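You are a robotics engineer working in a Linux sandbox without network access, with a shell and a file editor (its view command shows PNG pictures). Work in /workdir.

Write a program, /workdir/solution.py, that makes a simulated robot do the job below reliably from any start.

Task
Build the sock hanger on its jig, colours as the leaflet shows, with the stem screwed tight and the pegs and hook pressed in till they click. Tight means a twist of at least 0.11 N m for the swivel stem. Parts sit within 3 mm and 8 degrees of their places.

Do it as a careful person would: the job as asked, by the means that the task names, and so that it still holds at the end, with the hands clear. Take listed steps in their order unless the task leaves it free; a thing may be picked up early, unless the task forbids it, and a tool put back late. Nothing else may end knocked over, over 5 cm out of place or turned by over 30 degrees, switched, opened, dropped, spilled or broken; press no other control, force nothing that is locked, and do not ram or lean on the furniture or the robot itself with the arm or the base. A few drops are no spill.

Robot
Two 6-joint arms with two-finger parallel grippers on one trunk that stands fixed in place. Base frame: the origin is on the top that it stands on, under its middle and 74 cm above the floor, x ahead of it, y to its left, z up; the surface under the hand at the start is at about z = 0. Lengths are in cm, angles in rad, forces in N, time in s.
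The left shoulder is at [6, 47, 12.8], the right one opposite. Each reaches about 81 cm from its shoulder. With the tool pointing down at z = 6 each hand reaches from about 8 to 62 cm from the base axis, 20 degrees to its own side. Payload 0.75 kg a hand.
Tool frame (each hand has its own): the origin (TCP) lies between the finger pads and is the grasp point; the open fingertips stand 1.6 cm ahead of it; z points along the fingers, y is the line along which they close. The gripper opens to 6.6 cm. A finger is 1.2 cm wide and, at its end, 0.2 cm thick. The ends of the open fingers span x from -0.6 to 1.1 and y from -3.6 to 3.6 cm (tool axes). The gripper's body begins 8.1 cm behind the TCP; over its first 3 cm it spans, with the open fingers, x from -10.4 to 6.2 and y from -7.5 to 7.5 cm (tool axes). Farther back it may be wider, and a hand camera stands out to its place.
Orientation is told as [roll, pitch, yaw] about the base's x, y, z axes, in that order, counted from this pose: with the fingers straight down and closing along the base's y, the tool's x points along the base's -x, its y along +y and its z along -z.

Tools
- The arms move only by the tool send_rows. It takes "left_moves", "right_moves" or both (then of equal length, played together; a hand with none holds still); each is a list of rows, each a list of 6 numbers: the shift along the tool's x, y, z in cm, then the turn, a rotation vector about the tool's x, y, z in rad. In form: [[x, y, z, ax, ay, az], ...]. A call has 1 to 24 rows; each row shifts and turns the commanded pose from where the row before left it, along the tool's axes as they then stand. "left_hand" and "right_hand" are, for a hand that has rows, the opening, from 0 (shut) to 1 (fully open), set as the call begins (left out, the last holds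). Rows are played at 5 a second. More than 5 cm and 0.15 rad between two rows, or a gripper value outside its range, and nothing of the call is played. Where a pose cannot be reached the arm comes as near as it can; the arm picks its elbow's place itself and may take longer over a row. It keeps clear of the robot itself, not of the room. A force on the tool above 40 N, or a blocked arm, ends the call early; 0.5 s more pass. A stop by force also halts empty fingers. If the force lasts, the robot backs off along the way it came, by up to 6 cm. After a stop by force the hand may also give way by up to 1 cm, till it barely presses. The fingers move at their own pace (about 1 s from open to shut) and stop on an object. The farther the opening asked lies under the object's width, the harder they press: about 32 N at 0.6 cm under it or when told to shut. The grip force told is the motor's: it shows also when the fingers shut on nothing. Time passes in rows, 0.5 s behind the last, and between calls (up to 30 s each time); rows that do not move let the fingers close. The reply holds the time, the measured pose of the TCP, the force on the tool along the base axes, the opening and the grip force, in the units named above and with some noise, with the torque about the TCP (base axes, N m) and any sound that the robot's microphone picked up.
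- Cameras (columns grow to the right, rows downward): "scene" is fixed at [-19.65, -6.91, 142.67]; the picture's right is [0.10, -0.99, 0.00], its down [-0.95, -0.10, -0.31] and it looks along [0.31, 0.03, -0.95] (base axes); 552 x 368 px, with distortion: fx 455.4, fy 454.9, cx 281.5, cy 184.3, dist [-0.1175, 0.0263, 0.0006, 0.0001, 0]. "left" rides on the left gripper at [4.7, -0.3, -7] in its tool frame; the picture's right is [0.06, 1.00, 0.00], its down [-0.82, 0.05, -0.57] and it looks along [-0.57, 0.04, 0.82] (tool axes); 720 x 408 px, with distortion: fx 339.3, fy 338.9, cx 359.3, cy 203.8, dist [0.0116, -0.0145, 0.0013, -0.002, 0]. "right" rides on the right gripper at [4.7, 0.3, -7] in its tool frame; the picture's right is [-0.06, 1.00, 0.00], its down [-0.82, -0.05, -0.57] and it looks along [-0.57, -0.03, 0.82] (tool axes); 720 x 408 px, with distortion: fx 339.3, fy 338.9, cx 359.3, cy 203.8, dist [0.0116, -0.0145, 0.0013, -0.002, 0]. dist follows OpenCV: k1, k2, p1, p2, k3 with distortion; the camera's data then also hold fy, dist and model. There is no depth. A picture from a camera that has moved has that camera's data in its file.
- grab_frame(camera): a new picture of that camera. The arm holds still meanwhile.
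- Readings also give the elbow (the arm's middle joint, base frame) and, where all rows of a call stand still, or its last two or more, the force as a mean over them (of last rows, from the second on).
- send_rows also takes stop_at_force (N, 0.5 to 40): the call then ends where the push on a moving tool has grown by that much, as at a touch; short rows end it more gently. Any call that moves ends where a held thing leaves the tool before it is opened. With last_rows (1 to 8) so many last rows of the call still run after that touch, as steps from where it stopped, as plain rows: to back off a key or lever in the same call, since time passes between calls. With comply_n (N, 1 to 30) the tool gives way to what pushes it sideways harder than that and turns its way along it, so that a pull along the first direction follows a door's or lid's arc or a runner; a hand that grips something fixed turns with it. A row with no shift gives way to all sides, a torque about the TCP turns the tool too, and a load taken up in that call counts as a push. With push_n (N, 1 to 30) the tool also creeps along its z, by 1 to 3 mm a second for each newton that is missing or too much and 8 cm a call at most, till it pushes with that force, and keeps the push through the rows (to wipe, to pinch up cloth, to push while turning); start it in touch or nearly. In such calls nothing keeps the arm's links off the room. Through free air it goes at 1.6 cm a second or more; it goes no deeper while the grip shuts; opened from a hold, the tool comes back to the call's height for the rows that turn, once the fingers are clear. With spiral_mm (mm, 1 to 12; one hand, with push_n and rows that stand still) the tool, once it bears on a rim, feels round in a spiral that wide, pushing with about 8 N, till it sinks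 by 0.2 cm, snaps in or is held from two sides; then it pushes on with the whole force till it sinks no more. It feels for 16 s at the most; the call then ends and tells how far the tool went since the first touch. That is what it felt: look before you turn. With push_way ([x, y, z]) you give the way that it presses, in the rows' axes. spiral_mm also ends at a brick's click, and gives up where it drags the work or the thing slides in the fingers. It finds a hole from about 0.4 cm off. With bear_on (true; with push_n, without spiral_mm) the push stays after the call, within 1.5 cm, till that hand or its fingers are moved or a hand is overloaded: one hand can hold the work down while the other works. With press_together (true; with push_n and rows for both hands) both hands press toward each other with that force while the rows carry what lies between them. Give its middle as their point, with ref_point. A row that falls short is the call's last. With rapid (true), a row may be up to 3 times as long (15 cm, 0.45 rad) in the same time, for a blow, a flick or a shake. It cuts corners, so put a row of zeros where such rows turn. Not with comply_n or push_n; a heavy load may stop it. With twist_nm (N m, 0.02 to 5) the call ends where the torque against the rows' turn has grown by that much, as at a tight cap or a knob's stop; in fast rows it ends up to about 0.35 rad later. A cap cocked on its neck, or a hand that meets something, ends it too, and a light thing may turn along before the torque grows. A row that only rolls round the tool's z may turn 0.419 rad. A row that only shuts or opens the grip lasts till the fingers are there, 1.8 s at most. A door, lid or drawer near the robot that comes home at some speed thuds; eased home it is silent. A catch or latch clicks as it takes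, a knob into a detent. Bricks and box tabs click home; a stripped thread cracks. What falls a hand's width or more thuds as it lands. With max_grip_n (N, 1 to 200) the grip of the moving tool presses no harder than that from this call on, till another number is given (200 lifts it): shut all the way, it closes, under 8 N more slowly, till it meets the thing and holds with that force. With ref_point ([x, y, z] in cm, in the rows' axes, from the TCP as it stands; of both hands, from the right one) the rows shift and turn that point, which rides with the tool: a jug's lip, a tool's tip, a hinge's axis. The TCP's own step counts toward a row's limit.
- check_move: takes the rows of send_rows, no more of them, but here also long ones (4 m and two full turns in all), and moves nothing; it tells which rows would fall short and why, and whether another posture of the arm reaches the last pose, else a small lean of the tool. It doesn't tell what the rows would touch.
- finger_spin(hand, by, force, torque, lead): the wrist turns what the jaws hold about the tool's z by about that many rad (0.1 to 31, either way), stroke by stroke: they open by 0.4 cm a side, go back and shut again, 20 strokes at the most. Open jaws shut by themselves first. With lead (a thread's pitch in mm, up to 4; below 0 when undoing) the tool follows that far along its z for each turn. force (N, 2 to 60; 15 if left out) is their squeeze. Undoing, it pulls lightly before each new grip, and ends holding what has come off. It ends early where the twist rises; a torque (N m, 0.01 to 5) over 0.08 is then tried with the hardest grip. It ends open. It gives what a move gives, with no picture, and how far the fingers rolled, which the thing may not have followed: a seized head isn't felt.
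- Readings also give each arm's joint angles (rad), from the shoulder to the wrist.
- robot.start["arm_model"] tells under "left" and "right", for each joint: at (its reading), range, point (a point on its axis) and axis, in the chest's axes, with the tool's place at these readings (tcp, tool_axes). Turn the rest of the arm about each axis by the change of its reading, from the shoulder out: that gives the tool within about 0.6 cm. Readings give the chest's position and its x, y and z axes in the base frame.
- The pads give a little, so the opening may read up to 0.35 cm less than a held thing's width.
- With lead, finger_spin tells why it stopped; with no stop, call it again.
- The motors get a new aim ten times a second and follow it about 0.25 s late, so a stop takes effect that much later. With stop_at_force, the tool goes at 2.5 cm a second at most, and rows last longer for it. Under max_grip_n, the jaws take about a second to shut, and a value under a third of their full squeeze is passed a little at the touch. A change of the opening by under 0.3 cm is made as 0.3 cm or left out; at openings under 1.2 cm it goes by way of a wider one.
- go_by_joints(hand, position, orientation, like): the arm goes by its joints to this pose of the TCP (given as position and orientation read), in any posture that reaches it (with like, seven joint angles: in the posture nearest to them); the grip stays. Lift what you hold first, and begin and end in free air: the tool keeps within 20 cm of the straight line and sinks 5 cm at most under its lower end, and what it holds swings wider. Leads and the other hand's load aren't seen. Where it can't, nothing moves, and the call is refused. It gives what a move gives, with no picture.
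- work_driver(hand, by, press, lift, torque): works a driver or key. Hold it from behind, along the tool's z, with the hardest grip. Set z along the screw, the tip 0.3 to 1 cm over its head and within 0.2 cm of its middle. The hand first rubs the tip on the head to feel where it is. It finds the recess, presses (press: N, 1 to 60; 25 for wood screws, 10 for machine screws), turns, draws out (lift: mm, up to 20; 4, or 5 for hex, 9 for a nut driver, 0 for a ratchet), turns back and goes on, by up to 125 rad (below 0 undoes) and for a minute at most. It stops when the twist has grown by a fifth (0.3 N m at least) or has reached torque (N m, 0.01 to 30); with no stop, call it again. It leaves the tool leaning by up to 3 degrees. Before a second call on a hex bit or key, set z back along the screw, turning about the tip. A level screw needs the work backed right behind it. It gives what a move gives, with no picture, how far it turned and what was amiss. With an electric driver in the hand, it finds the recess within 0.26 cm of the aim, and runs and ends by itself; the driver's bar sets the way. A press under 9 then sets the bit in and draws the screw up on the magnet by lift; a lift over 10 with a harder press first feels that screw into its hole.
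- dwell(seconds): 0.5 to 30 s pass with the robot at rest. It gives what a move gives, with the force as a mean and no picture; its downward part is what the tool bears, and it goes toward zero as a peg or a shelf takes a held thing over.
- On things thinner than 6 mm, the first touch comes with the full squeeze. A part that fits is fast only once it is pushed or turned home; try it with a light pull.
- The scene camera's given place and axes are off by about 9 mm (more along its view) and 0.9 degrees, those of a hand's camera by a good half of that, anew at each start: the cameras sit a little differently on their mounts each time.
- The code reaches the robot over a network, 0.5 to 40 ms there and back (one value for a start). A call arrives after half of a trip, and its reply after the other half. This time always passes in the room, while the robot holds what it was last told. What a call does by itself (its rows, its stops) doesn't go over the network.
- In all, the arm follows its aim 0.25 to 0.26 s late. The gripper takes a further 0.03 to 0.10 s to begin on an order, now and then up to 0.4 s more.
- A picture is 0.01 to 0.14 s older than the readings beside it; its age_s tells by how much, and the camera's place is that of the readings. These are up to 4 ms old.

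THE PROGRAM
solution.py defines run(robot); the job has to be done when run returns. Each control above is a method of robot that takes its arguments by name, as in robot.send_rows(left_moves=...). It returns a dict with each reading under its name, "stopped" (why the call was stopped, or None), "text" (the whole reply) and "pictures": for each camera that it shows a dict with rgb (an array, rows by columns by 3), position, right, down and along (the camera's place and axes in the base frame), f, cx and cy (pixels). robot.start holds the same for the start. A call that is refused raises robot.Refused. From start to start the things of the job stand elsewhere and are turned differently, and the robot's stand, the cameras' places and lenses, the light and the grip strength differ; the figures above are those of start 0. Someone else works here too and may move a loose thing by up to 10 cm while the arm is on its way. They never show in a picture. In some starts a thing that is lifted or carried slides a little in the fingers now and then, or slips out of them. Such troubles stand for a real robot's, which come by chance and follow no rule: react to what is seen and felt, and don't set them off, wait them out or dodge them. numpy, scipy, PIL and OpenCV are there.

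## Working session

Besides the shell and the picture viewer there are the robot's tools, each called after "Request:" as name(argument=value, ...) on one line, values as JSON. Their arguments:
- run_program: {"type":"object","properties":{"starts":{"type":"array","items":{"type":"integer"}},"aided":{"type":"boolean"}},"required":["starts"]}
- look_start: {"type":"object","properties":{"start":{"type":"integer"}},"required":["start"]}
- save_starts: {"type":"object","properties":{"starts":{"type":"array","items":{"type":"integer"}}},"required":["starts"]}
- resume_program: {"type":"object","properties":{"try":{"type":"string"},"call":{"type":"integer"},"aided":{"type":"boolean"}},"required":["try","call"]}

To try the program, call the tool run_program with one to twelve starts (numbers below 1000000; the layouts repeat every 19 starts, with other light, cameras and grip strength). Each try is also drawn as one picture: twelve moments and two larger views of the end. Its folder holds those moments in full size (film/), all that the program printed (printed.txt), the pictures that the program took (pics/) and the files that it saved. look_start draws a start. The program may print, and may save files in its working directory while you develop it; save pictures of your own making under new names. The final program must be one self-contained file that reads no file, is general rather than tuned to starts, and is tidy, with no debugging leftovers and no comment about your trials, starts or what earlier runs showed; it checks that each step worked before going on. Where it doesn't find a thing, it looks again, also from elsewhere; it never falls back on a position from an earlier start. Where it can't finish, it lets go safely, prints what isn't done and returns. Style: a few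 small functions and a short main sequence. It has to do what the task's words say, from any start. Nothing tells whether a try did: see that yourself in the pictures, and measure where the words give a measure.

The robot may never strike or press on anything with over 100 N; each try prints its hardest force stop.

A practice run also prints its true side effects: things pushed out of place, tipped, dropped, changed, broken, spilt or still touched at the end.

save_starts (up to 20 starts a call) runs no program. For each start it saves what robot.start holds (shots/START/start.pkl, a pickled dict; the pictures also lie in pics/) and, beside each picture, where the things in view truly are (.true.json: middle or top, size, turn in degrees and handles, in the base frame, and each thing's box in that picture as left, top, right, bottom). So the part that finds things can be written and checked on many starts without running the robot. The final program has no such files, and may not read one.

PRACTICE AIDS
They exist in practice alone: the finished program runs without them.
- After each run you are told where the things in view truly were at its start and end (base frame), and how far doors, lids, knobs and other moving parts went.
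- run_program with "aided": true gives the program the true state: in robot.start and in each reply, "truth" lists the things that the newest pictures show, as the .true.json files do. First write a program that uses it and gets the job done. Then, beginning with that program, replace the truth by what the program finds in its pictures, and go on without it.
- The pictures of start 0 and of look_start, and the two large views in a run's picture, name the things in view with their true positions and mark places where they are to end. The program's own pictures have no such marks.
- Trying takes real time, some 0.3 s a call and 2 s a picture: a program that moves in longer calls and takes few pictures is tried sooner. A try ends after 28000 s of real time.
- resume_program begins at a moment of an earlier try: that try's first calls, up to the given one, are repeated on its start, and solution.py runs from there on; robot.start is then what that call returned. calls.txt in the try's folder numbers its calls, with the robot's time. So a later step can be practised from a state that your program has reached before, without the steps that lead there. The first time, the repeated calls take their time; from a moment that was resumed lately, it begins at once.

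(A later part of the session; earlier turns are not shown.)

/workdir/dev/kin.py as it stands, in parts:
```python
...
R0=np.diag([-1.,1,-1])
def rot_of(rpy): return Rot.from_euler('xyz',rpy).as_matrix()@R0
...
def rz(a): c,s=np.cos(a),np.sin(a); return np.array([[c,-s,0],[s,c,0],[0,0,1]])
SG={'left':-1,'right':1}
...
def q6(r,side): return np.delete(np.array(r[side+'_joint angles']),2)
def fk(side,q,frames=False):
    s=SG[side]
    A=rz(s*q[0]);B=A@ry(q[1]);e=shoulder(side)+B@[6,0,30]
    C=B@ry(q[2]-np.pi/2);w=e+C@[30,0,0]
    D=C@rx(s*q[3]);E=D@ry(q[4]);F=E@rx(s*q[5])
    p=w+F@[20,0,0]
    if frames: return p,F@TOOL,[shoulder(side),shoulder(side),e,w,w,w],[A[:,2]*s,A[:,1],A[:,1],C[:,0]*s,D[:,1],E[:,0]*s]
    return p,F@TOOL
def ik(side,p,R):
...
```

Request:
run_program(starts=[0,2,5], aided=true)

```text
start 0: the program ran to its end; ended at 212 s after 107 calls; force stops 0; side effects: none; picture: runs/004_start0/film.png
truly, at the start (base frame, cm): hanging peg middle [43.4, 34.9, 0.8], turned -92.0 degrees; hanging peg middle [13.0, -24.4, 0.8], turned -22.0 degrees; hanging peg middle [12.9, 23.8, 0.8], turned -103.0 degrees; hanging peg middle [21.0, -35.3, 0.8], turned 23.0 degrees; hanging peg middle [31.4, -16.2, 0.9], turned -49.0 degrees; hanging peg middle [39.8, 18.0, 0.8], turned 131.0 degrees; hanging peg middle [42.5, -25.7, 0.8], turned 87.0 degrees; hanging peg middle [43.9, 30.4, 0.8], turned -122.0 degrees; hanging peg middle [26.2, 35.1, 0.8], turned -19.0 degrees; hanging peg middle [38.6, -16.4, 0.8], turned -126.0 degrees; hanging peg middle [36.3, 16.3, 0.9], turned -56.0 degrees; hanging peg middle [14.0, -12.8, 0.8], turned -29.0 degrees; swivel stem middle [38.7, 28.0, 10.5], turned -88.0 degrees; swivel hook middle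 [37.8, -27.0, 12.1], turned -90.0 degrees; hanger ring middle [31.0, 0.0, 8.9], turned -90.0 degrees; peg stand middle [29.5, -27.0, 4.3], turned -90.0 degrees
truly, at the end (base frame, cm): hanging peg middle [43.4, 34.9, 0.8], turned -92.0 degrees; hanging peg middle [13.0, -24.4, 0.8], turned -22.0 degrees; hanging peg middle [12.9, 23.8, 0.8], turned -103.0 degrees; hanging peg middle [21.0, -35.3, 0.8], turned 23.0 degrees; hanging peg middle [31.4, -16.2, 0.9], turned -49.0 degrees; hanging peg middle [39.8, 18.0, 0.8], turned 131.0 degrees; hanging peg middle [42.5, -25.7, 0.8], turned 87.0 degrees; hanging peg middle [43.9, 30.4, 0.8], turned -122.0 degrees; hanging peg middle [26.2, 35.1, 0.8], turned -19.0 degrees; hanging peg middle [38.6, -16.4, 0.8], turned -126.0 degrees; hanging peg middle [36.3, 16.3, 0.9], turned -56.0 degrees; hanging peg middle [14.0, -12.8, 0.8], turned -29.0 degrees; swivel stem middle [38.7, 28.0, 10.5], turned -88.0 degrees; swivel hook middle [37.8, -27.0, 12.1], turned -90.0 degrees; peg stand middle [30.4, 27.7, 4.3], turned -88.0 degrees; peg stand middle [29.5, -27.0, 4.3], turned -90.0 degrees
w 6.61 0.0  
53 right cmd [ 22.49 -11.64  25.87] err [-0.18  0.03 -0.76] [-0.02   0.004  0.003] F [0.0, -0.3, -2.3] w 6.61 0.0  
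55 right cmd [28.73  2.05 23.88] err [ 0.12 -0.25  0.01] [-0.007  0.001 -0.011] F [-0.8, -3.2, -0.8] w 6.61 0.1  
57 right cmd [ 34.15 -10.41  28.05] err [-0.01  0.22 -0.46] [-0.005  0.003  0.013] F [3.7, 3.1, 1.6] w 6.61 0.1  
59 right cmd [24.97 -4.63 23.23] err [ 0.09 -0.11  0.45] [ 0.009 -0.009 -0.008] F [-0.4, -0.5, 1.7] w 6.61 0.1  
61 right cmd [27.8  -3.91 24.47] err [-0.27  0.    0.11] [-0.006 -0.005  0.014] F [-2.6, -7.3, -3.4] w 6.61 0.0  
63 right cmd [23.51 -5.72 18.87] err [-0.05  0.16 -0.39] [-0.014 -0.002  0.014] F [1.5, 5.0, 1.8] w 6.61 0.1  
65 right cmd [25.64 -4.69 26.84] err [ 0.16 -0.07 -0.06] [-0.001 -0.004 -0.008] F [-2.0, -7.7, -4.3] w 6.61 0.1  
67 right cmd [24.75 -4.49 20.28] err [ 0.22  0.02 -0.62] [-0.02  -0.002 -0.001] F [1.1, 5.7, 1.3] w 6.61 0.1  
69 right cmd [ 25.59 -10.66  24.28] err [-0.04  0.   -0.39] [-0.007 -0.003 -0.001] F [0.6, 4.1, 0.8] w 6.61 0.0  
71 right cmd [28.87 -1.93 23.64] err [ 0.07 -0.41 -0.19] [-0.005 -0.003 -0.011] F [-1.3, -6.4, -2.5] w 6.61 0.0  
73 right cmd [27.01 -5.1  19.9 ] err [-0.16  0.3  -0.47] [-0.013 -0.006  0.009] F [1.2, 3.7, -0.8] w 6.61 0.1  
75 right cmd [ 27.67 -12.27  27.58] err [ 0.06  0.08 -0.71] [-0.009  0.005  0.009] F [1.4, 0.8, -1.0] w 6.61 0.1  
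77 right cmd [30.7  -5.99 21.5 ] err [ 0.03 -0.35 -0.1 ] [ 0.001  0.004 -0.002] F [-3.2, -4.0, -1.9] w 6.61 0.1  
79 right cmd [26.17 -8.52 23.48] err [ 0.29  0.06 -0.42] [-0.008 -0.003 -0.011] F [1.5, 5.5, 1.1] w 6.61 0.0  
81 right cmd [ 37.31 -11.6   26.37] err [-0.07 -0.12 -0.04] [-0.    -0.001 -0.008] F [-5.5, -4.9, -3.7] w 6.61 0.1  
83 right cmd [24.43 -0.4  22.92] err [ 0.06  0.28 -0.43] [-0.006 -0.005 -0.005] F [0.0, 4.7, 1.3] w 6.61 0.0  
85 right cmd [32.07 -3.94 21.01] err [-0.1   0.23 -0.57] [-0.012 -0.001  0.01 ] F [2.1, 3.8, 1.2] w 6.61 0.1  
87 right cmd [29.04 -0.36 20.56] err [ 0.18 -0.32 -0.12] [-0.005 -0.003 -0.015] F [-1.6, -5.4, -2.5] w 6.61 0.0  
89 right cmd [26.88 -4.25 22.27] err [-0.15  0.18 -0.5 ] [-0.013 -0.003  0.008] F [2.5, 3.8, 0.7] w 6.61 0.1  
91 right cmd [31.6  -9.07 20.45] err [-0.25 -0.13 -0.06] [-0.007  0.003 -0.003] F [-3.4, -3.3, -0.4] w 6.61 0.1  
93 right cmd [31.6  -9.07 23.45] err [-0.25 -0.08 -0.38] [-0.007  0.003  0.005] F [-2.9, -2.5, -2.2] w 6.61 0.1  
94 right cmd [ 28. -40.  30.] err [-0.07  0.17 -0.23] [ 0.015 -0.005  0.011] F [2.8, 1.1, 1.2] w 6.61 0.1

start 2: the program ran to its end; ended at 231 s after 110 calls; force stops 0; side effects: none; picture: runs/004_start2/film.png
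truly, at the start (base frame, cm): hanging peg middle [19.1, 30.2, 0.8], turned -51.0 degrees; hanging peg middle [50.0, -12.6, 0.8], turned 113.0 degrees; hanging peg middle [39.7, 21.1, 0.8], turned -151.0 degrees; hanging peg middle [51.0, -2.9, 0.8], turned -136.0 degrees; hanging peg middle [17.8, -5.3, 0.8], turned 95.0 degrees; hanging peg middle [37.9, 43.5, 0.8], turned 118.0 degrees; hanging peg middle [20.3, -25.2, 0.8], turned 96.0 degrees; hanging peg middle [21.4, 43.5, 0.8], turned 102.0 degrees; hanging peg middle [18.2, 36.6, 0.8], turned -56.0 degrees; hanging peg middle [31.8, -13.4, 1.0], turned -56.0 degrees; hanging peg middle [50.8, 36.4, 0.8], turned -143.0 degrees; hanging peg middle [40.5, -12.0, 0.9], turned -39.0 degrees; swivel hook middle [42.8, -22.0, 12.1], turned -90.0 degrees; hanger ring middle [36.0, 5.0, 8.9], turned -90.0 degrees; peg stand middle [34.5, -22.0, 4.3], turned -90.0 degrees; peg stand middle [34.5, 32.0, 4.3], turned -90.0 degrees
truly, at the end (base frame, cm): hanging peg middle [19.1, 30.2, 0.8], turned -51.0 degrees; hanging peg middle [50.0, -12.6, 0.8], turned 113.0 degrees; hanging peg middle [39.7, 21.1, 0.8], turned -151.0 degrees; hanging peg middle [51.0, -2.9, 0.8], turned -136.0 degrees; hanging peg middle [17.8, -5.3, 0.8], turned 95.0 degrees; hanging peg middle [37.9, 43.5, 0.8], turned 118.0 degrees; hanging peg middle [20.3, -25.2, 0.8], turned 96.0 degrees; hanging peg middle [21.4, 43.5, 0.8], turned 102.0 degrees; hanging peg middle [18.2, 36.6, 0.8], turned -56.0 degrees; hanging peg middle [31.8, -13.4, 1.0], turned -56.0 degrees; hanging peg middle [50.8, 36.4, 0.8], turned -143.0 degrees; hanging peg middle [40.5, -12.0, 0.9], turned -39.0 degrees; swivel stem middle [42.8, 32.0, 10.5], turned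 -90.0 degrees; swivel hook middle [42.8, -22.0, 12.1], turned -90.0 degrees; peg stand middle [34.5, 32.0, 4.3], turned -90.0 degrees; peg stand middle [34.5, -22.0, 4.3], turned -90.0 degrees
11] F [1.5, 3.1, 0.8] w 6.59 0.0  
53 right cmd [35.81 -5.1  21.89] err [-0.11  0.03 -0.11] [-0.002  0.004 -0.003] F [3.1, 2.7, 1.6] w 6.59 0.0  
55 right cmd [26.9   6.91 28.94] err [-0.23 -0.32  0.14] [-0.004 -0.     0.005] F [-1.6, -5.1, -3.3] w 6.59 0.1  
57 right cmd [29.95  1.98 21.37] err [-0.31  0.02 -0.66] [-0.01   0.009 -0.003] F [2.4, 5.7, 1.1] w 6.59 0.1  
59 right cmd [27.49 -6.64 25.87] err [-0.09  0.06 -0.88] [-0.015  0.013 -0.005] F [-0.3, 1.1, -1.6] w 6.59 0.1  
61 right cmd [33.73  7.05 23.88] err [ 0.14 -0.11 -0.07] [ 0.002  0.003 -0.01 ] F [0.7, 3.6, 1.3] w 6.59 0.0  
63 right cmd [39.15 -5.41 28.05] err [ 0.01  0.11 -0.66] [-0.006  0.009  0.012] F [5.1, 3.6, 1.5] w 6.59 0.0  
65 right cmd [29.97  0.37 23.23] err [ 0.02 -0.3   0.45] [ 0.007 -0.002 -0.012] F [0.0, -1.9, 0.0] w 6.59 0.1  
67 right cmd [28.51 -0.72 18.87] err [-0.51 -0.07  0.17] [-0.004 -0.003  0.01 ] F [-2.7, -4.6, -1.0] w 6.59 0.0  
69 right cmd [29.75  0.51 20.28] err [-0.02 -0.22  0.12] [ 0.001  0.006 -0.006] F [-2.0, -6.3, -1.8] w 6.59 0.0  
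71 right cmd [30.59 -5.66 24.28] err [-0.29  0.41 -0.36] [-0.009  0.002 -0.   ] F [2.5, 6.2, 2.0] w 6.59 0.0  
73 right cmd [33.87  3.07 23.64] err [-0.02 -0.23  0.14] [-0.001  0.004 -0.009] F [-2.9, -6.8, -2.6] w 6.59 0.1  
75 right cmd [32.01 -0.1  19.9 ] err [-0.32  0.27 -0.51] [-0.016  0.003  0.008] F [1.9, 6.7, 0.5] w 6.59 0.1  
77 right cmd [32.67 -7.27 27.58] err [-0.16  0.16 -0.72] [-0.01   0.012  0.009] F [1.6, 1.9, -1.0] w 6.59 0.0  
79 right cmd [35.7  -0.99 21.5 ] err [ 0.32 -0.31  0.3 ] [-0.001  0.006 -0.003] F [-6.0, -6.1, -3.1] w 6.59 0.1  
81 right cmd [31.17 -3.52 23.48] err [ 0.15  0.05 -0.59] [-0.012  0.006 -0.012] F [2.7, 6.4, 1.1] w 6.59 0.0  
83 right cmd [37.07  1.06 21.01] err [-0.26  0.13  0.57] [ 0.004 -0.009  0.011] F [0.2, 0.2, 2.0] w 6.59 0.0  
85 right cmd [34.04  4.64 20.56] err [ 0.1  -0.22  0.03] [-0.005  0.002 -0.012] F [-2.2, -7.4, -1.9] w 6.59 0.1  
87 right cmd [31.88  0.75 22.27] err [-0.22  0.26 -0.67] [-0.014  0.002  0.015] F [2.1, 5.0, 1.9] w 6.59 0.0  
89 right cmd [36.6  -4.07 20.45] err [-0.25 -0.07  0.03] [-0.003  0.008 -0.002] F [-6.2, -4.4, -2.0] w 6.59 0.1  
91 right cmd [40.48 -4.91 19.98] err [ 0.26 -0.09 -0.76] [-0.01   0.014 -0.007] F [4.2, 4.4, 1.3] w 6.59 0.0  
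93 right cmd [40.48 -4.91 22.98] err [ 0.05 -0.26 -1.09] [-0.015  0.016  0.003] F [-1.0, -1.0, -2.7] w 6.59 0.0  
94 right cmd [ 28. -40.  30.] err [-0.16 -0.07 -0.06] [0.016 0.002 0.007] F [0.9, -0.3, 1.3] w 6.59 0.1

start 5: the program ran to its end; ended at 194 s after 104 calls; force stops 0; side effects: none; picture: runs/004_start5/film.png
truly, at the start (base frame, cm): hanging peg middle [27.1, 33.8, 0.9], turned -122.0 degrees; hanging peg middle [28.1, -40.9, 0.9], turned -28.0 degrees; hanging peg middle [22.1, 13.0, 0.8], turned 90.0 degrees; hanging peg middle [21.7, -41.3, 0.8], turned 70.0 degrees; hanging peg middle [44.2, -21.9, 0.8], turned -164.0 degrees; hanging peg middle [20.5, 30.8, 0.8], turned 47.0 degrees; hanging peg middle [15.3, -30.8, 0.8], turned 129.0 degrees; hanging peg middle [19.8, 35.9, 0.8], turned 29.0 degrees; hanging peg middle [16.9, 14.2, 0.8], turned 89.0 degrees; hanging peg middle [17.6, -22.8, 0.8], turned 138.0 degrees; hanging peg middle [51.1, 24.8, 0.8], turned 172.0 degrees; hanging peg middle [48.5, -36.0, 0.8], turned 70.0 degrees; swivel stem middle [41.4, 23.2, 10.5], turned -102.0 degrees; swivel hook middle [42.8, -32.0, 12.1], turned -90.0 degrees; hanger ring middle [36.0, -5.0, 8.9], turned -90.0 degrees; peg stand middle [34.5, -32.0, 4.3], turned -90.0 degrees
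truly, at the end (base frame, cm): hanging peg middle [27.1, 33.8, 0.9], turned -122.0 degrees; hanging peg middle [28.1, -40.9, 0.9], turned -28.0 degrees; hanging peg middle [22.1, 13.0, 0.8], turned 90.0 degrees; hanging peg middle [21.7, -41.3, 0.8], turned 70.0 degrees; hanging peg middle [44.2, -21.9, 0.8], turned -164.0 degrees; hanging peg middle [20.5, 30.8, 0.8], turned 47.0 degrees; hanging peg middle [15.3, -30.8, 0.8], turned 129.0 degrees; hanging peg middle [19.8, 35.9, 0.8], turned 29.0 degrees; hanging peg middle [16.9, 14.2, 0.8], turned 89.0 degrees; hanging peg middle [17.6, -22.8, 0.8], turned 138.0 degrees; hanging peg middle [51.1, 24.8, 0.8], turned 172.0 degrees; hanging peg middle [48.5, -36.0, 0.8], turned 70.0 degrees; swivel stem middle [41.4, 23.2, 10.5], turned -102.0 degrees; swivel hook middle [42.8, -32.0, 12.1], turned -90.0 degrees; peg stand middle [34.5, -32.0, 4.3], turned -90.0 degrees; peg stand middle [33.3, 24.9, 4.3], turned -102.0 degrees
, 0.8] w 6.6 0.0  
53 right cmd [33.87 -6.93 23.64] err [ 0.01 -0.35 -0.18] [-0.007  0.003 -0.009] F [-2.0, -4.5, -1.3] w 6.6 0.2  
55 right cmd [ 32.01 -10.1   19.91] err [-0.17  0.27 -0.4 ] [-0.02  -0.001  0.015] F [1.9, 5.2, 1.3] w 6.6 0.1  
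57 right cmd [32.77 -4.36 28.39] err [-0.25  0.06 -0.11] [-0.014 -0.002  0.012] F [-1.9, -1.9, -0.7] w 6.6 0.0  
59 right cmd [ 32.67 -17.27  27.58] err [ 0.21  0.2  -0.36] [-0.007  0.008  0.002] F [5.4, 3.5, 1.9] w 6.6 0.0  
61 right cmd [ 35.7  -10.99  21.5 ] err [ 0.02 -0.25 -0.1 ] [-0.006  0.007  0.003] F [-3.9, -4.1, -2.2] w 6.6 0.1  
63 right cmd [ 31.17 -13.52  23.48] err [ 0.24  0.07 -0.32] [-0.006  0.004 -0.012] F [2.4, 4.1, 2.6] w 6.6 0.1  
65 right cmd [ 42.31 -16.6   26.37] err [-0.04 -0.09  0.09] [-0.008  0.006 -0.008] F [-8.5, -4.7, -4.3] w 6.6 0.0  
67 right cmd [29.43 -5.4  22.92] err [ 0.11  0.14 -0.68] [-0.016 -0.003 -0.003] F [1.8, 6.9, 1.3] w 6.6 0.1  
69 right cmd [34.04 -5.36 20.56] err [-0.12  0.28 -0.64] [-0.014  0.001 -0.001] F [2.4, 6.0, 2.2] w 6.6 0.0  
71 right cmd [31.88 -9.25 22.27] err [-0.07  0.22 -0.39] [-0.012 -0.004  0.012] F [3.0, 3.3, 1.2] w 6.6 0.1  
73 right cmd [ 36.6  -14.07  20.45] err [-0.2  -0.06 -0.08] [-0.005  0.004 -0.   ] F [-5.3, -3.3, -1.5] w 6.6 0.0  
75 right cmd [29.42 -9.13 24.74] err [ 0.04  0.04 -1.16] [-0.022  0.013  0.   ] F [0.5, 0.3, -2.2] w 6.6 0.1  
77 right cmd [36.05 -8.49 27.45] err [-0.22  0.   -0.14] [-0.007  0.001  0.011] F [-4.6, -4.0, -3.6] w 6.6 0.0  
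79 right cmd [ 32.86 -10.16  28.08] err [ 0.25 -0.21 -0.08] [-0.003  0.005 -0.011] F [-5.1, -4.7, -3.0] w 6.6 0.0  
81 right cmd [40.14 -7.32 23.9 ] err [-0.08  0.08  0.  ] [-0.001  0.004  0.008] F [-7.4, -5.7, -4.5] w 6.6 0.0  
83 right cmd [ 40.48 -14.91  19.98] err [ 0.08  0.26 -0.55] [-0.008  0.017 -0.002] F [3.6, 3.6, 1.0] w 6.6 0.1  
85 right cmd [33.83 -2.88 18.5 ] err [ 0.03 -0.33 -0.16] [-0.012 -0.     0.007] F [-3.3, -5.1, -2.2] w 6.6 0.1  
87 right cmd [31.26 -4.58 25.37] err [ 0.21 -0.05 -0.08] [-0.006 -0.003 -0.005] F [-2.6, -9.0, -3.4] w 6.6 0.0  
89 right cmd [31.89 -4.73 25.12] err [-0.11  0.2  -0.25] [-0.016  0.     0.009] F [-3.0, -6.9, -2.8] w 6.6 0.2  
91 right cmd [ 34.34 -15.44  26.57] err [ 0.02  0.36 -0.27] [-0.007  0.007  0.002] F [2.3, 3.5, 2.2] w 6.6 0.0  
93 right cmd [ 34.34 -15.44  29.57] err [-0.1   0.07 -0.63] [-0.012  0.009 -0.002] F [-1.6, -2.0, -2.0] w 6.6 0.0  
94 right cmd [ 28. -40.  30.] err [0.21 0.14 0.05] [ 0.012 -0.007  0.012] F [2.5, 1.0, 2.2] w 6.6 0.0
```

```bash
cd /workdir; python3 - <<'E'
import sys; sys.path.insert(0,'dev')
from kin import *
log=pickle.load(open('runs/004_start0/log.pkl','rb'))
print({k:v for k,v in log[3]['r'].items() if k not in('pictures',)})
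print({k:v for k,v in log[3]['r']['pictures']['left'].items() if k!='rgb'})
print([k for k in log[2]['r']])
for e in log[2:30:6]:
  r=e['r']
  for side in SG:
    q=q6(r,side);p,R=fk(side,q)
    print((p-r[side+'_position']).round(2),Rot.from_matrix(R.T@rot_of(r[side+'_orientation'])).as_rotvec().round(3),(ik(side,p,R)-q).round(3))
ims=[e['r']['pictures'][e['side']]['rgb'][:,:,::-1] for e in log if e['kind']=='pic']
cv2.imwrite('tmp/a.png',np.vstack([np.hstack([cv2.resize(i,None,fx=.66,fy=.66,interpolation=cv2.INTER_AREA) for i in ims[k:k+3]]) for k in (0,3,22,25)]))
E
```

```text
{'stopped': None, 'text': 'taken', 'taken': '', 'truth': [{'name': 'hanging peg', 'centre': [43.4, 34.9, 0.8], 'size': [2.4, 2.4, 7.6], 'yaw': -92.0, 'tilt': 82, 'foot_top_z': [-0.9, 2.6]}, {'name': 'hanging peg', 'centre': [13.0, -24.4, 0.8], 'size': [2.4, 2.4, 7.6], 'yaw': -22.0, 'tilt': 82, 'foot_top_z': [-0.9, 2.6]}, {'name': 'hanging peg', 'centre': [12.9, 23.8, 0.8], 'size': [2.4, 2.4, 7.6], 'yaw': -103.0, 'tilt': 82, 'foot_top_z': [-0.9, 2.6]}, {'name': 'hanging peg', 'centre': [21.0, -35.3, 0.8], 'size': [2.4, 2.4, 7.6], 'yaw': 23.0, 'tilt': 82, 'foot_top_z': [-0.9, 2.6]}, {'name': 'hanging peg', 'centre': [31.4, -16.2, 0.9], 'size': [2.4, 2.4, 7.6], 'yaw': -49.0, 'tilt': 84, 'foot_top_z': [-0.9, 2.7]}, {'name': 'hanging peg', 'centre': [39.8, 18.0, 0.8], 'size': [2.4, 2.4, 7.6], 'yaw': 131.0, 'tilt': 82, 'foot_top_z': [-0.9, 2.6]}, {'name': 'hanging peg', 'centre': [42.5, -25.7, 0.8], 'size': [2.4, 2.4, 7.6], 'yaw': 87.0, 'tilt': 82, 'foot_top_z': [-0.9, 2.6]}, {'name': 'hanging peg', 'centre': [43.9, 30.4, 0.8], 'size': [2.4, 2.4, 7.6], 'yaw': -122.0, 'tilt': 82, 'foot_top_z': [-0.9, 2.6]}, {'name': 'hanging peg', 'centre': [26.2, 35.1, 0.8], 'size': [2.4, 2.4, 7.6], 'yaw': -19.0, 'tilt':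 82, 'foot_top_z': [-0.9, 2.6]}, {'name': 'hanging peg', 'centre': [38.6, -16.4, 0.8], 'size': [2.4, 2.4, 7.6], 'yaw': -126.0, 'tilt': 82, 'foot_top_z': [-0.9, 2.6]}, {'name': 'hanging peg', 'centre': [36.3, 16.3, 0.9], 'size': [2.4, 2.4, 7.6], 'yaw': -56.0, 'tilt': 82, 'foot_top_z': [-1.0, 2.7]}, {'name': 'hanging peg', 'centre': [14.0, -12.8, 0.8], 'size': [2.4, 2.4, 7.6], 'yaw': -29.0, 'tilt': 82, 'foot_top_z': [-0.9, 2.6]}, {'name': 'swivel stem', 'centre': [38.7, 28.0, 10.5], 'size': [2.6, 2.6, 6.2], 'yaw': -88.0, 'tilt': 0, 'foot_top_z': [7.4, 13.6]}, {'name': 'swivel hook', 'centre': [37.8, -27.0, 12.1], 'size': [5.2, 2.2, 9.4], 'yaw': -90.0, 'tilt': 0, 'foot_top_z': [7.4, 16.8]}, {'name': 'hanger ring', 'centre': [31.0, 0.0, 8.9], 'size': [25.9, 25.9, 2.6], 'yaw': -90.0, 'tilt': 0, 'foot_top_z': [7.6, 10.2]}, {'name': 'peg stand', 'centre': [30.4, 27.7, 4.3], 'size': [11.6, 22.0, 8.5], 'yaw': -88.0, 'tilt': 0, 'foot_top_z': [0.0, 8.5]}]}
{'position': array([28.99, 17.13, 25.82]), 'right': array([ 0.1706,  0.7301, -0.6618]), 'down': array([0.9637, 0.0168, 0.2668]), 'along': array([ 0.2059, -0.6832, -0.7006]), 'f': 339.3, 'cx': 359.3, 'cy': 203.8, 'fy': 338.9, 'dist': array([ 0.0116, -0.0145,  0.0013, -0.002 ,  0.    ]), 'model': 'radial', 'age_s': 0.027}
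['stopped', 'text', 'time_s', 'left_position', 'left_orientation', 'left_wrist_force', 'left_mean force', 'left_ft_torque', 'left_width', 'left_grasp_force', 'left_joint angles', 'left_elbow', 'right_position', 'right_orientation', 'right_wrist_force', 'right_mean force', 'right_ft_torque', 'right_width', 'right_grasp_force', 'right_joint angles', 'right_elbow', "left joints allow a turn about the tool's z of", 'chest position', 'chest axes', 'truth', 'pictures']
[-0.01 -0.08 -0.05] [-0.     0.    -0.001] [ 0. -0.  0. -0.  0.  0.]
[0.   0.01 0.01] [ 0.001 -0.001  0.   ] [ 0.  0. -0.  0.  0.  0.]
[-0.03 -0.09 -0.02] [-0.001 -0.002 -0.001] [ 0. -0.  0.  0. -0. -0.]
[ 0.02  0.03 -0.  ] [ 0.    -0.001  0.001] [-0.  0. -0.  0.  0.  0.]
[ 0.02 -0.04 -0.04] [-0.001 -0.    -0.003] [ 0.  0. -0.  0.  0.  0.]
[ 0.07  0.02 -0.03] [ 0.    -0.001  0.001] [-0.  0. -0.  0.  0.  0.]
[ 0.04 -0.05 -0.08] [-0.     0.    -0.001] [ 0. -0. -0.  0.  0.  0.]
[ 0.04  0.04 -0.04] [ 0.    -0.003  0.001] [ 0. -0.  0. -0.  0.  0.]
[ 0.04 -0.04 -0.09] [ 0.002 -0.001 -0.   ] [ 0.  0.  0.  0. -0. -0.]
[ 0.03  0.   -0.  ] [-0.001 -0.001  0.   ] [ 0. -0. -0. -0.  0.  0.]
```

View /workdir/tmp/a.png

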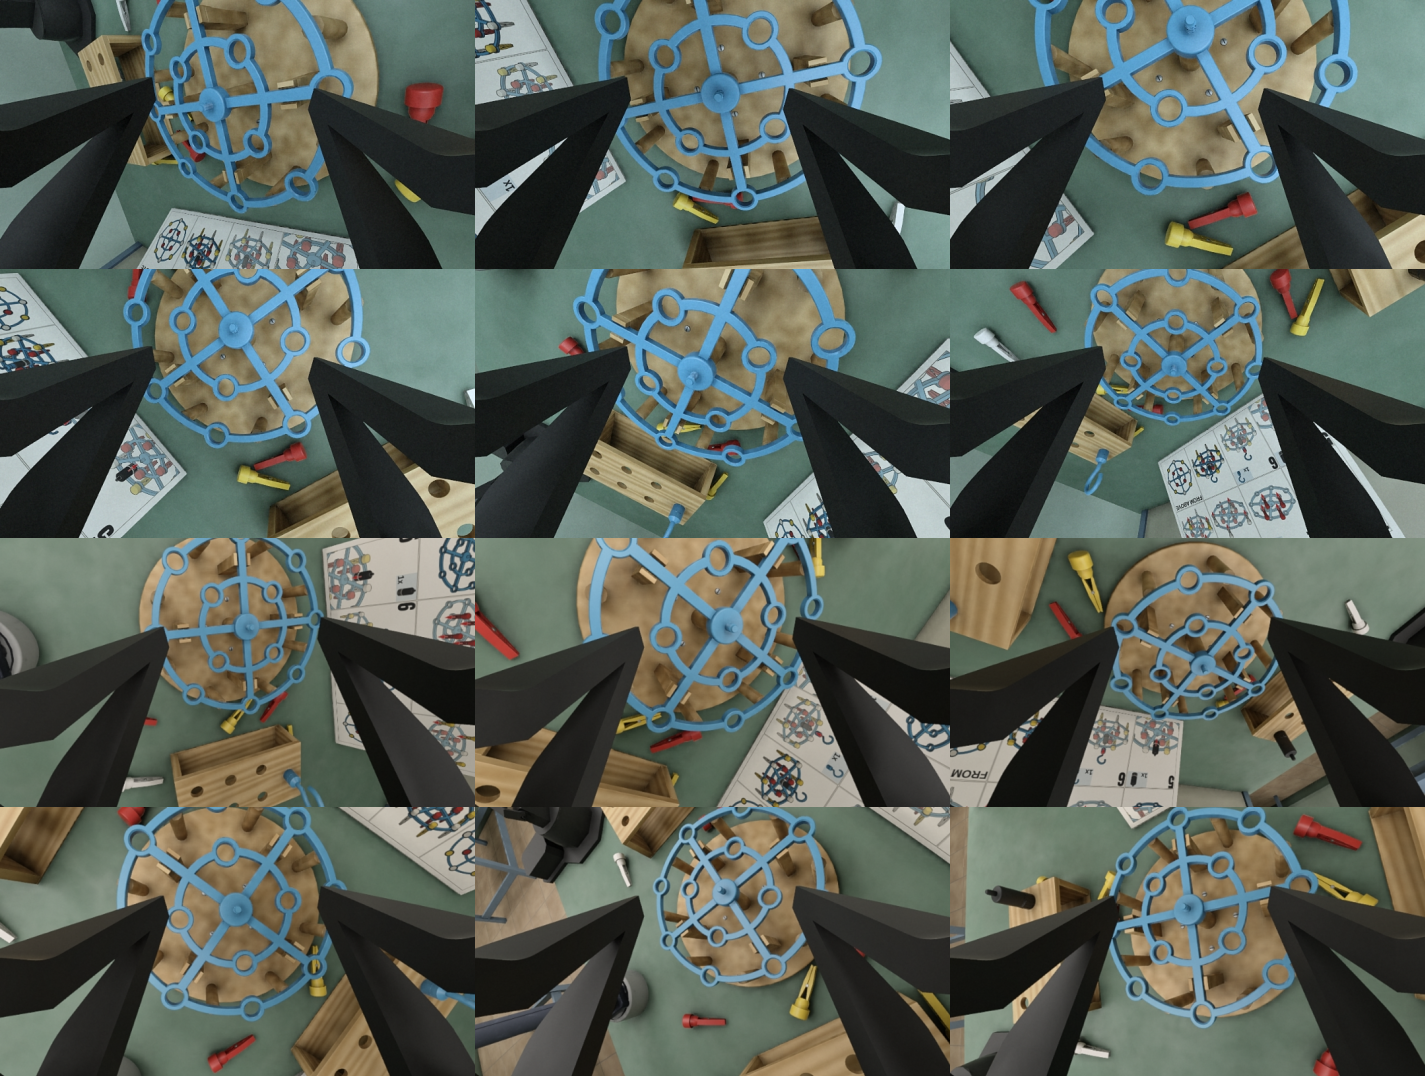

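```bash
cd /workdir; cat > dev/vis0.py <<'E'
from kin import *
from scipy.optimize import least_squares
from scipy import ndimage as ndi
def cam_of(pic):
    R=np.c_[pic['right'],pic['down'],pic['along']];u,_,v=np.linalg.svd(R);return np.array(pic['position'],float),u@v
def project(pic,c,R,P):
    X=(P-c)@R;x=X[...,0]/X[...,2];y=X[...,1]/X[...,2];k1,k2,p1,p2,k3=pic['dist'];r=x*x+y*y;g=1+r*(k1+r*(k2+r*k3))
    return np.stack([pic['f']*(x*g+2*p1*x*y+p2*(r+2*x*x))+pic['cx'],pic['fy']*(y*g+p1*(r+2*y*y)+2*p2*x*y)+pic['cy']],-1)
def blue(rgb):
    f=rgb.astype(np.float32);return (f[...,2]-f[...,0])/(f.sum(-1)+30)+ (f[...,2]-f[...,1])/(f.sum(-1)+30)
def samp(im,uv): return ndi.map_coordinates(im,[uv[...,1],uv[...,0]],order=1,mode='nearest')
E
cat > tmp/t.py <<'E'
import sys; sys.path.insert(0,'dev')
from vis0 import *
log=pickle.load(open('runs/004_start0/log.pkl','rb'))
pics=[e['r']['pictures'][e['side']] for e in log if e['kind']=='pic']
out=[]
for k in (1,26,3):
    pic=pics[k];c,R=cam_of(pic)
    g=np.arange(-16,16,.05);P=np.stack([31-g[:,None]+0*g,0-g[None]+0*g[:,None],np.full((len(g),len(g)),8.4)],-1)
    uv=project(pic,c,R,P).astype(np.float32)
    im=cv2.remap(pic['rgb'][:,:,::-1],uv[...,0],uv[...,1],cv2.INTER_CUBIC)
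    cv2.circle(im,(320,320),230,(0,0,255));cv2.circle(im,(320,320),120,(0,0,255));cv2.drawMarker(im,(320,320),(0,0,255))
    out.append(im)
b=[cv2.cvtColor(np.clip(blue(pics[k]['rgb'])*400+80,0,255).astype(np.uint8),cv2.COLOR_GRAY2BGR) for k in (1,26,3)]
cv2.imwrite('tmp/a.png',np.vstack([np.hstack(out),np.hstack([cv2.resize(x,(640,362)) for x in b])]))
E
python3 tmp/t.py
```

```text
(no output)
```

View /workdir/tmp/a.png

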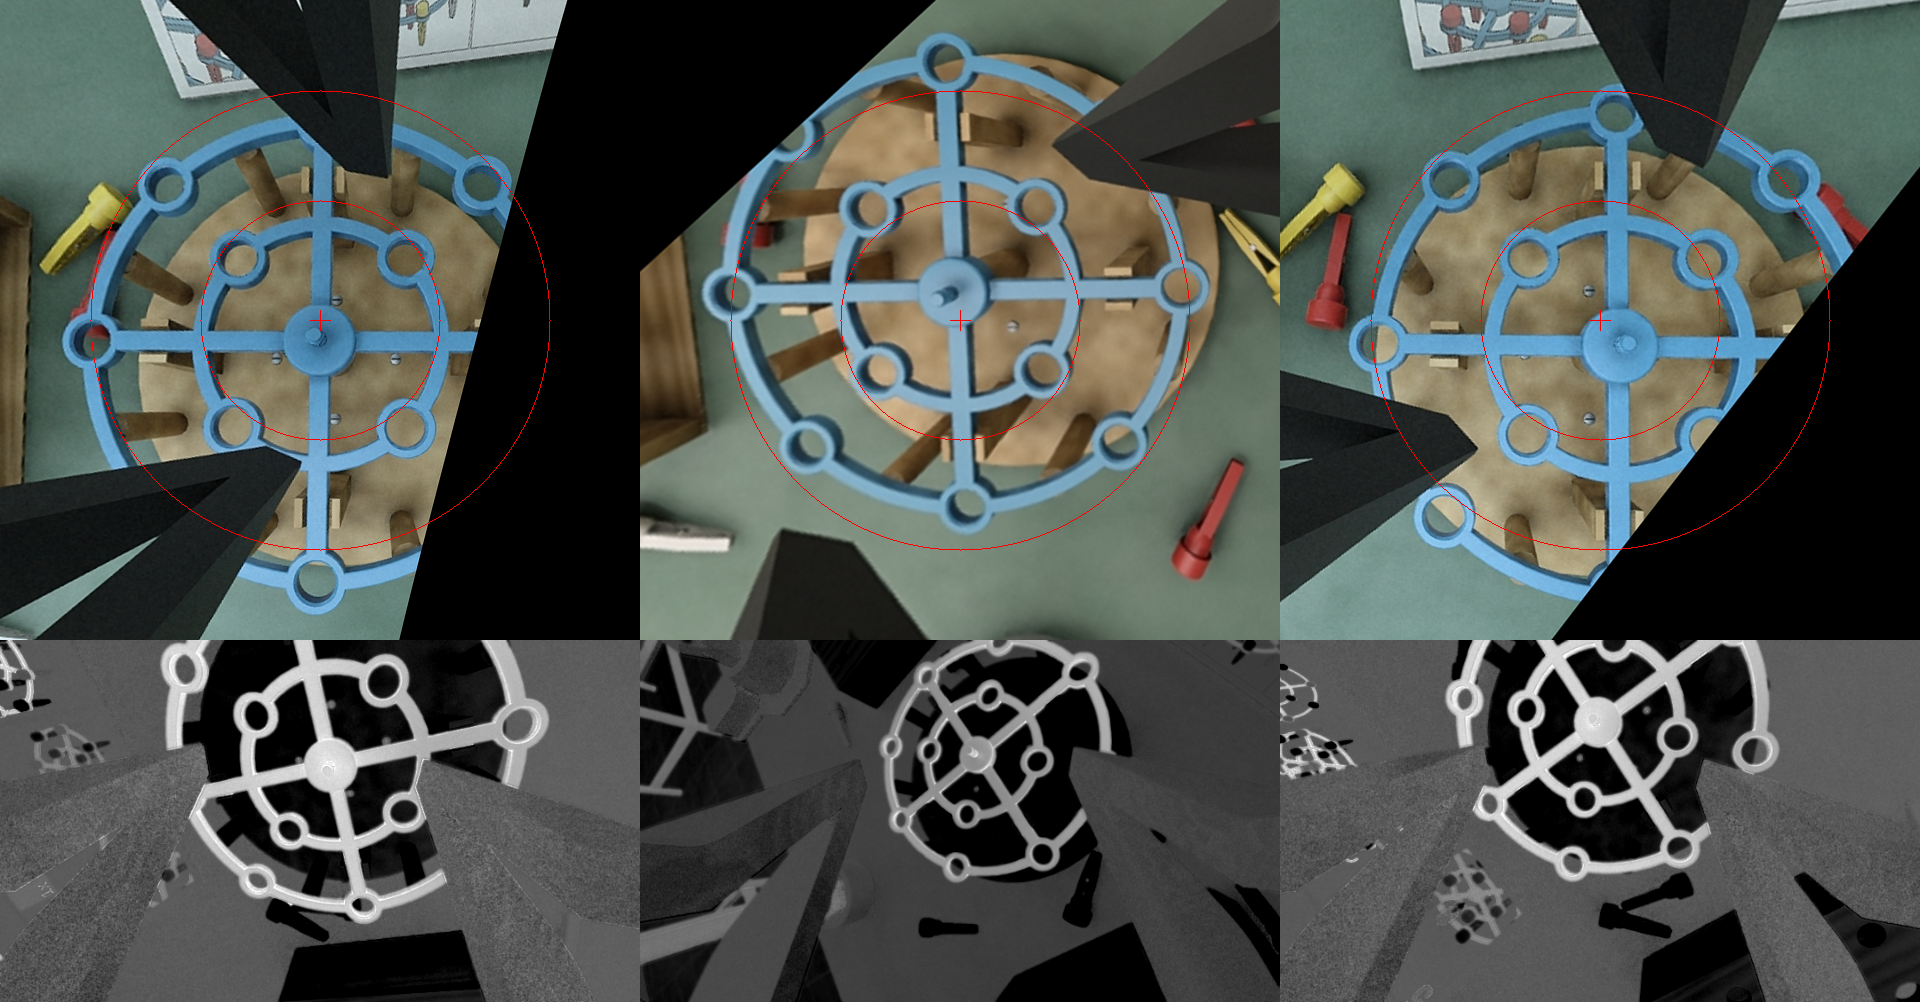

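```bash
cd /workdir; cat >> dev/vis0.py <<'E'
G0=dict(Ro=11.5,Ri=6.0,wo=.4,wi=.4,ws=.5,eo=1.45,ei=.95,hub=1.8,z0=7.6,z1=8.4,ze=8.4)
def eyes(g):
    a=np.arange(8)*np.pi/4;b=a[1::2]
    return np.r_[g['Ri']*np.c_[np.cos(b),np.sin(b)],g['Ro']*np.c_[np.cos(a),np.sin(a)]]
def ring_sdf(xy,g):
    r=np.hypot(xy[...,0],xy[...,1]);de=np.linalg.norm(xy[...,None,:]-eyes(g),axis=-1).min(-1)
    d=np.minimum.reduce([abs(r-g['Ro'])-g['wo'],abs(r-g['Ri'])-g['wi'],np.maximum(abs(xy).min(-1)-g['ws'],r-g['Ro']),de-g['eo'],r-g['hub']])
    return np.maximum(d,g['ei']-de)
def ring_outline(g,keep=None):
    P=[];N=[];K=[]
    def circ(c,r,s,n,k):
        a=np.arange(n)*2*np.pi/n;u=np.c_[np.cos(a),np.sin(a)];P.append(c+r*u);N.append(s*u);K.append([k]*n)
    for R,w,n,k in((g['Ro'],g['wo'],200,0),(g['Ri'],g['wi'],100,1)):
        circ(0,R+w,1,n,k);circ(0,R-w,-1,n,k)
    for e in eyes(g): circ(e,g['eo'],1,28,2);circ(e,g['ei'],-1,24,3)
    t=np.linspace(-11,11,60)
    for s in(-1,1):
        P.append(np.c_[t,0*t+s*g['ws']]);N.append(np.c_[0*t,0*t+s]);P.append(P[-1][:,::-1]);N.append(N[-1][:,::-1]);K.append([4]*120)
    P=np.vstack(P);N=np.vstack(N);K=np.concatenate(K)
    if keep is None: keep=(ring_sdf(P+.3*N,g)>.2)&(ring_sdf(P-.1*N,g)<0)
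    return P[keep],N[keep],K[keep],keep
def ring_sil(g,c,keep=None):
    P,N,K,keep=ring_outline(g,keep)
    facing=((c[:2]-P)*N).sum(1)>0
    z=np.where(facing,g['z0'],np.where((K==2)|(K==3),g['ze'],g['z1']))
    P3=np.c_[P,z];T=np.c_[-N[:,1],N[:,0],0*z];N3=np.c_[N,0*z]
    Q=P3+.25*N3;vis=np.ones(len(P),bool)
    for zz in (g['z0'],8,g['z1']):
        vis&=ring_sdf((Q+(c-Q)*((zz-z)/(c[2]-z))[:,None])[:,:2],g)>.05
    return P3,T,N3,vis,keep,K
def search(F,uv,n,rng):
    s=np.arange(-rng-2,rng+2.01,.5)
    prof=samp(F,uv[:,None]+s[None,:,None]*n[:,None])
    gr=prof[:,:-8]-prof[:,8:]; s2=s[4:-4]
    k=np.argmax(gr*(1-.3*abs(s2)/rng),1);i=np.arange(len(k))
    w=prof[i[:,None],k[:,None]+np.arange(9)];hi=w[:,0];lo=w[:,-1]
    frac=np.clip((w-lo[:,None])/np.maximum(hi-lo,1e-3)[:,None],0,1)
    off=s2[k]-2+.5*(frac[:,1:]+frac[:,:-1]).sum(1)/2
    H,W=F.shape;e=uv+off[:,None]*n
    good=(hi-lo>.5)&(e[:,0]>3)&(e[:,0]<W-4)&(e[:,1]>3)&(e[:,1]<H-4)
    return e,good
def normals(pic,c,R,P,T,N):
    uv=project(pic,c,R,P);t=project(pic,c,R,P+.01*T)-uv;n=np.c_[t[:,1],-t[:,0]];n/=np.linalg.norm(n,axis=1)[:,None]
    n*=np.sign(((project(pic,c,R,P+.01*N)-uv)*n).sum(1))[:,None]
    return uv,n
def blueness(rgb):
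    b=cv2.GaussianBlur(blue(rgb),(0,0),.7);base=np.median(b);top=np.percentile(b,98)
    return np.clip((b-base-.15*(top-base))/(.6*(top-base)),0,1)
def ring_coarse(pic,F,c,R,g=G0):
    st=.25;a=np.arange(-22,22,st);P=np.stack([*np.meshgrid(a,a,indexing='ij'),np.full((len(a),)*2,8.)],-1)
    uv=project(pic,c,R,P).astype(np.float32);im=cv2.remap(F,uv[...,0],uv[...,1],cv2.INTER_LINEAR)*(((P-c)@R)[...,2]>3)
    b=np.arange(-14,14,st);xy=np.stack(np.meshgrid(b,b,indexing='ij'),-1);best=None
    for sc in(.94,1,1.06):
      for th in (-.07,0,.07):
        T=np.exp(-np.maximum(ring_sdf(xy@rz(th)[:2,:2]/sc,g),0)**2/.2).astype(np.float32);T-=T.mean()
        m=cv2.matchTemplate(im.astype(np.float32),T,cv2.TM_CCORR);k=np.unravel_index(m.argmax(),m.shape)
        if best is None or m.max()>best[0]: best=(m.max(),np.array([a[k[0]]+14,a[k[1]]+14,0]),sc,th)
    _,d,sc,th=best
    c2=rz(-th)@(c-d-[0,0,8])/sc+[0,0,8]
    return c2,rz(-th)@R
def ring_fit(pic,c,R,g=G0):
    F=blueness(pic['rgb']);c,R=ring_coarse(pic,F,c,R,g)
    for rng in(10,8,6,4,3,2,2):
        P,T,N,vis,keep,K=ring_sil(g,c);vis&=((P-c)@R)[:,2]>3
        uv,n=normals(pic,c,R,P,T,N);e,good=search(F,uv,n,rng);m=good&vis
        def f(x): return ((project(pic,c+x[:3],Rot.from_rotvec(x[3:]).as_matrix()@R,P[m])-e[m])*n[m]).sum(1)
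        r=least_squares(f,np.zeros(6),loss='cauchy',f_scale=rng/4,x_scale=[1,1,1,.05,.05,.05]);c=c+r.x[:3];R=Rot.from_rotvec(r.x[3:]).as_matrix()@R
    return c,R,dict(m=m,e=e,n=n,keep=keep,res=r.fun,K=K)
E
cat > tmp/t.py <<'E'
import sys; sys.path.insert(0,'dev')
from vis0 import *
data=[]
for s,ring in((0,[31,0,0]),(2,[36,5,0]),(5,[36,-5,0])):
    log=pickle.load(open(f'runs/004_start{s}/log.pkl','rb'))
    for i,e in enumerate(log):
        if e['kind']!='pic': continue
        pic=e['r']['pictures'][e['side']];c0,R_=cam_of(pic)
        c,R,inf=ring_fit(pic,c0-ring,R_)
        r=log[i-1]['r'];prev=[l for l in log[:i-1] if l['kind']=='move' and l['side']==e['side']][-1]['r']
        pic={k:v for k,v in pic.items() if k!='rgb'}
        data.append(dict(s=s,side=e['side'],pic=pic,c=c,R=R,ring=np.array(ring),inf=inf,c0=c0,R0=R_,q=q6(r,e['side']),qprev=q6(prev,e['side']),p=np.array(r[e['side']+'_position']),Rt=rot_of(r[e['side']+'_orientation']),qcmd=ik(e['side'],e['p'],e['R']),F=r[e['side']+'_mean force']))
        if s==0: print(s,e['side'],inf['m'].sum(),np.median(abs(inf['res'])).round(2),(c+ring-c0).round(2),np.degrees(Rot.from_matrix(R@R_.T).as_rotvec()).round(1))
pickle.dump(data,open('tmp/ringfits.pkl','wb'))
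E
python3 tmp/t.py
```

```text
0 left 744 0.64 [-0.18 -0.6  -1.04] [ 3.7 -3.1  0.1]
0 left 739 0.74 [-0.58 -0.45 -0.54] [ 1.3 -4.7  0.4]
0 left 524 0.76 [-0.75 -0.44 -1.22] [ 3.4 -3.8  0.3]
0 left 729 0.69 [-0.68 -0.34 -1.21] [ 2.2 -4.6  0.7]
0 left 721 0.65 [-0.04 -1.23 -0.37] [ 2.7 -3.9  0.7]
0 left 897 0.56 [ 0.42 -0.99 -0.26] [ 0.6 -4.2  0.5]
0 left 952 0.56 [-1.22 -1.29  0.46] [-0.1 -3.5 -2.3]
0 left 840 0.54 [ 0.2  -1.25  0.1 ] [-0.3 -4.2  0.2]
0 left 744 0.58 [-0.54 -0.56 -0.73] [ 1.8 -4.3  1.5]
0 left 831 0.68 [-1.13 -0.88  0.2 ] [ 0.2 -4.8 -0.4]
0 left 678 0.62 [ 0.02 -0.54 -0.8 ] [ 1.8 -4.   0.1]
0 left 709 0.53 [-0.58 -0.3  -0.36] [ 0.4 -4.  -1.5]
0 left 666 0.67 [-0.66 -0.56 -0.61] [ 1.9 -4.6  1.2]
0 left 863 0.55 [-0.1  -1.44  0.52] [ 0.8 -4.1 -1. ]
0 left 814 0.57 [-0.42 -0.44 -0.6 ] [ 1.1 -4.4  0.5]
0 left 811 0.67 [-0.99 -0.96 -0.05] [ 1.9 -4.4  0.1]
0 left 737 0.63 [ 0.33 -0.71 -0.33] [ 1.8 -3.9 -0.3]
0 left 748 0.68 [-0.37 -0.47 -1.03] [ 2.1 -4.3  0.6]
0 left 836 0.55 [-0.78 -1.43  0.25] [ 0.8 -4.1  1.3]
0 left 816 0.55 [ 0.21 -1.28  0.38] [-0.2 -4.1 -1.4]
0 left 698 0.66 [ 0.22 -0.7  -0.51] [ 0.7 -4.5  0.1]
0 left 708 0.54 [-0.17 -0.5  -1.09] [ 3.4 -3.   0.1]
0 right 925 0.55 [ 0.86 -0.85  0.37] [-0.2  2.9 -3. ]
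0 right 751 0.63 [ 0.79 -0.75  0.54] [-0.5  3.3 -2.7]
0 right 891 0.59 [ 0.53 -0.38  0.63] [-0.7  1.9 -2.7]
0 right 835 0.67 [ 0.42 -0.98  0.17] [ 0.8  2.3 -3.1]
0 right 919 0.59 [ 0.2  -0.54  0.14] [-0.   3.8 -0.9]
0 right 905 0.65 [ 0.43 -0.69  0.11] [ 1.4  2.  -3.1]
0 right 816 0.63 [ 0.43 -0.22  0.57] [-0.   1.1 -2.9]
0 right 705 0.61 [ 0.59 -0.44  0.7 ] [-0.6  2.1 -3. ]
0 right 931 0.6 [ 0.41 -0.27  0.52] [ 0.4  0.9 -2.9]
0 right 731 0.62 [ 0.41 -0.33  0.58] [ 0.6  1.3 -3.3]
0 right 882 0.55 [ 0.31 -0.4   0.42] [ 0.7  1.7 -3.1]
0 right 872 0.63 [ 0.35 -0.73  0.12] [ 1.2  2.  -3.1]
0 right 725 0.69 [ 0.36 -0.41  0.45] [ 0.5  2.  -3.2]
0 right 979 0.58 [ 0.7  -0.4   0.68] [-1.4  2.9 -1.4]
0 right 777 0.59 [ 0.72 -0.46  0.68] [-1.4  2.7 -1.7]
0 right 853 0.56 [ 0.34 -0.31  0.56] [ 0.4  1.7 -3.2]
0 right 883 0.58 [ 0.36 -0.28  0.64] [-0.9  1.8 -2.2]
0 right 852 0.72 [ 0.39 -0.48  0.3 ] [ 1.5  1.  -2.9]
0 right 747 0.78 [ 0.35 -0.73  0.2 ] [-0.3  3.6 -1.6]
0 right 764 0.72 [ 0.38 -0.78  0.15] [ 1.   2.1 -3.2]
0 right 729 0.72 [ 0.68 -0.79  0.32] [-0.4  3.4 -2.4]
0 right 773 0.62 [ 0.63 -0.29  0.8 ] [-1.4  2.6 -1.8]
```

```bash
cd /workdir; cat > tmp/t.py <<'E'
import sys; sys.path.insert(0,'dev')
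from vis0 import *
data=pickle.load(open('tmp/ringfits.pkl','rb'))
keys=['Ri','wo','wi','ws','eo','ei','z1','ze']
for s in (0,2,5):
  for side in SG:
    D=[d for d in data if d['s']==s and d['side']==side][::2]
    def f(x):
        g=dict(G0);g.update(zip(keys,x[:8]));out=[]
        P0,N0,K,_=ring_outline(g,D[0]['inf']['keep'])
        for i,d in enumerate(D):
            inf=d['inf'];y=x[9+6*i:15+6*i];m=inf['m']
            facing=((d['c'][:2]-P0)*N0).sum(1)>0
            P=np.c_[P0,np.where(facing,g['z0'],np.where((K==2)|(K==3),g['ze'],g['z1']))]
            out.append(((project(d['pic'],d['c']+y[:3],Rot.from_rotvec(y[3:]).as_matrix()@d['R'],P[m])-inf['e'][m])*inf['n'][m]).sum(1)+x[8])
        return np.concatenate(out)
    r=least_squares(f,np.r_[[G0[k] for k in keys],0,np.zeros(6*len(D))],loss='cauchy',f_scale=.4,x_scale='jac',max_nfev=12)
    print(s,side,dict(zip(keys+['bias'],r.x[:9].round(3).tolist())),np.median(abs(r.fun)).round(3))
E
python3 tmp/t.py
```

```text
0 left {'Ri': 5.988, 'wo': 0.369, 'wi': 0.339, 'ws': 0.443, 'eo': 1.401, 'ei': 0.976, 'z1': 8.314, 'ze': 8.309, 'bias': 0.115} 0.287
0 right {'Ri': 5.989, 'wo': 0.346, 'wi': 0.306, 'ws': 0.402, 'eo': 1.377, 'ei': 1.001, 'z1': 8.289, 'ze': 8.259, 'bias': 0.449} 0.348
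2 left {'Ri': 5.989, 'wo': 0.345, 'wi': 0.311, 'ws': 0.416, 'eo': 1.372, 'ei': 1.003, 'z1': 8.288, 'ze': 8.288, 'bias': 0.394} 0.326
2 right {'Ri': 5.991, 'wo': 0.352, 'wi': 0.312, 'ws': 0.423, 'eo': 1.383, 'ei': 0.994, 'z1': 8.28, 'ze': 8.278, 'bias': 0.33} 0.332
5 left {'Ri': 5.995, 'wo': 0.35, 'wi': 0.326, 'ws': 0.431, 'eo': 1.393, 'ei': 0.989, 'z1': 8.341, 'ze': 8.331, 'bias': 0.175} 0.332
5 right {'Ri': 5.988, 'wo': 0.35, 'wi': 0.309, 'ws': 0.42, 'eo': 1.372, 'ei': 1.006, 'z1': 8.289, 'ze': 8.306, 'bias': 0.448} 0.368
```

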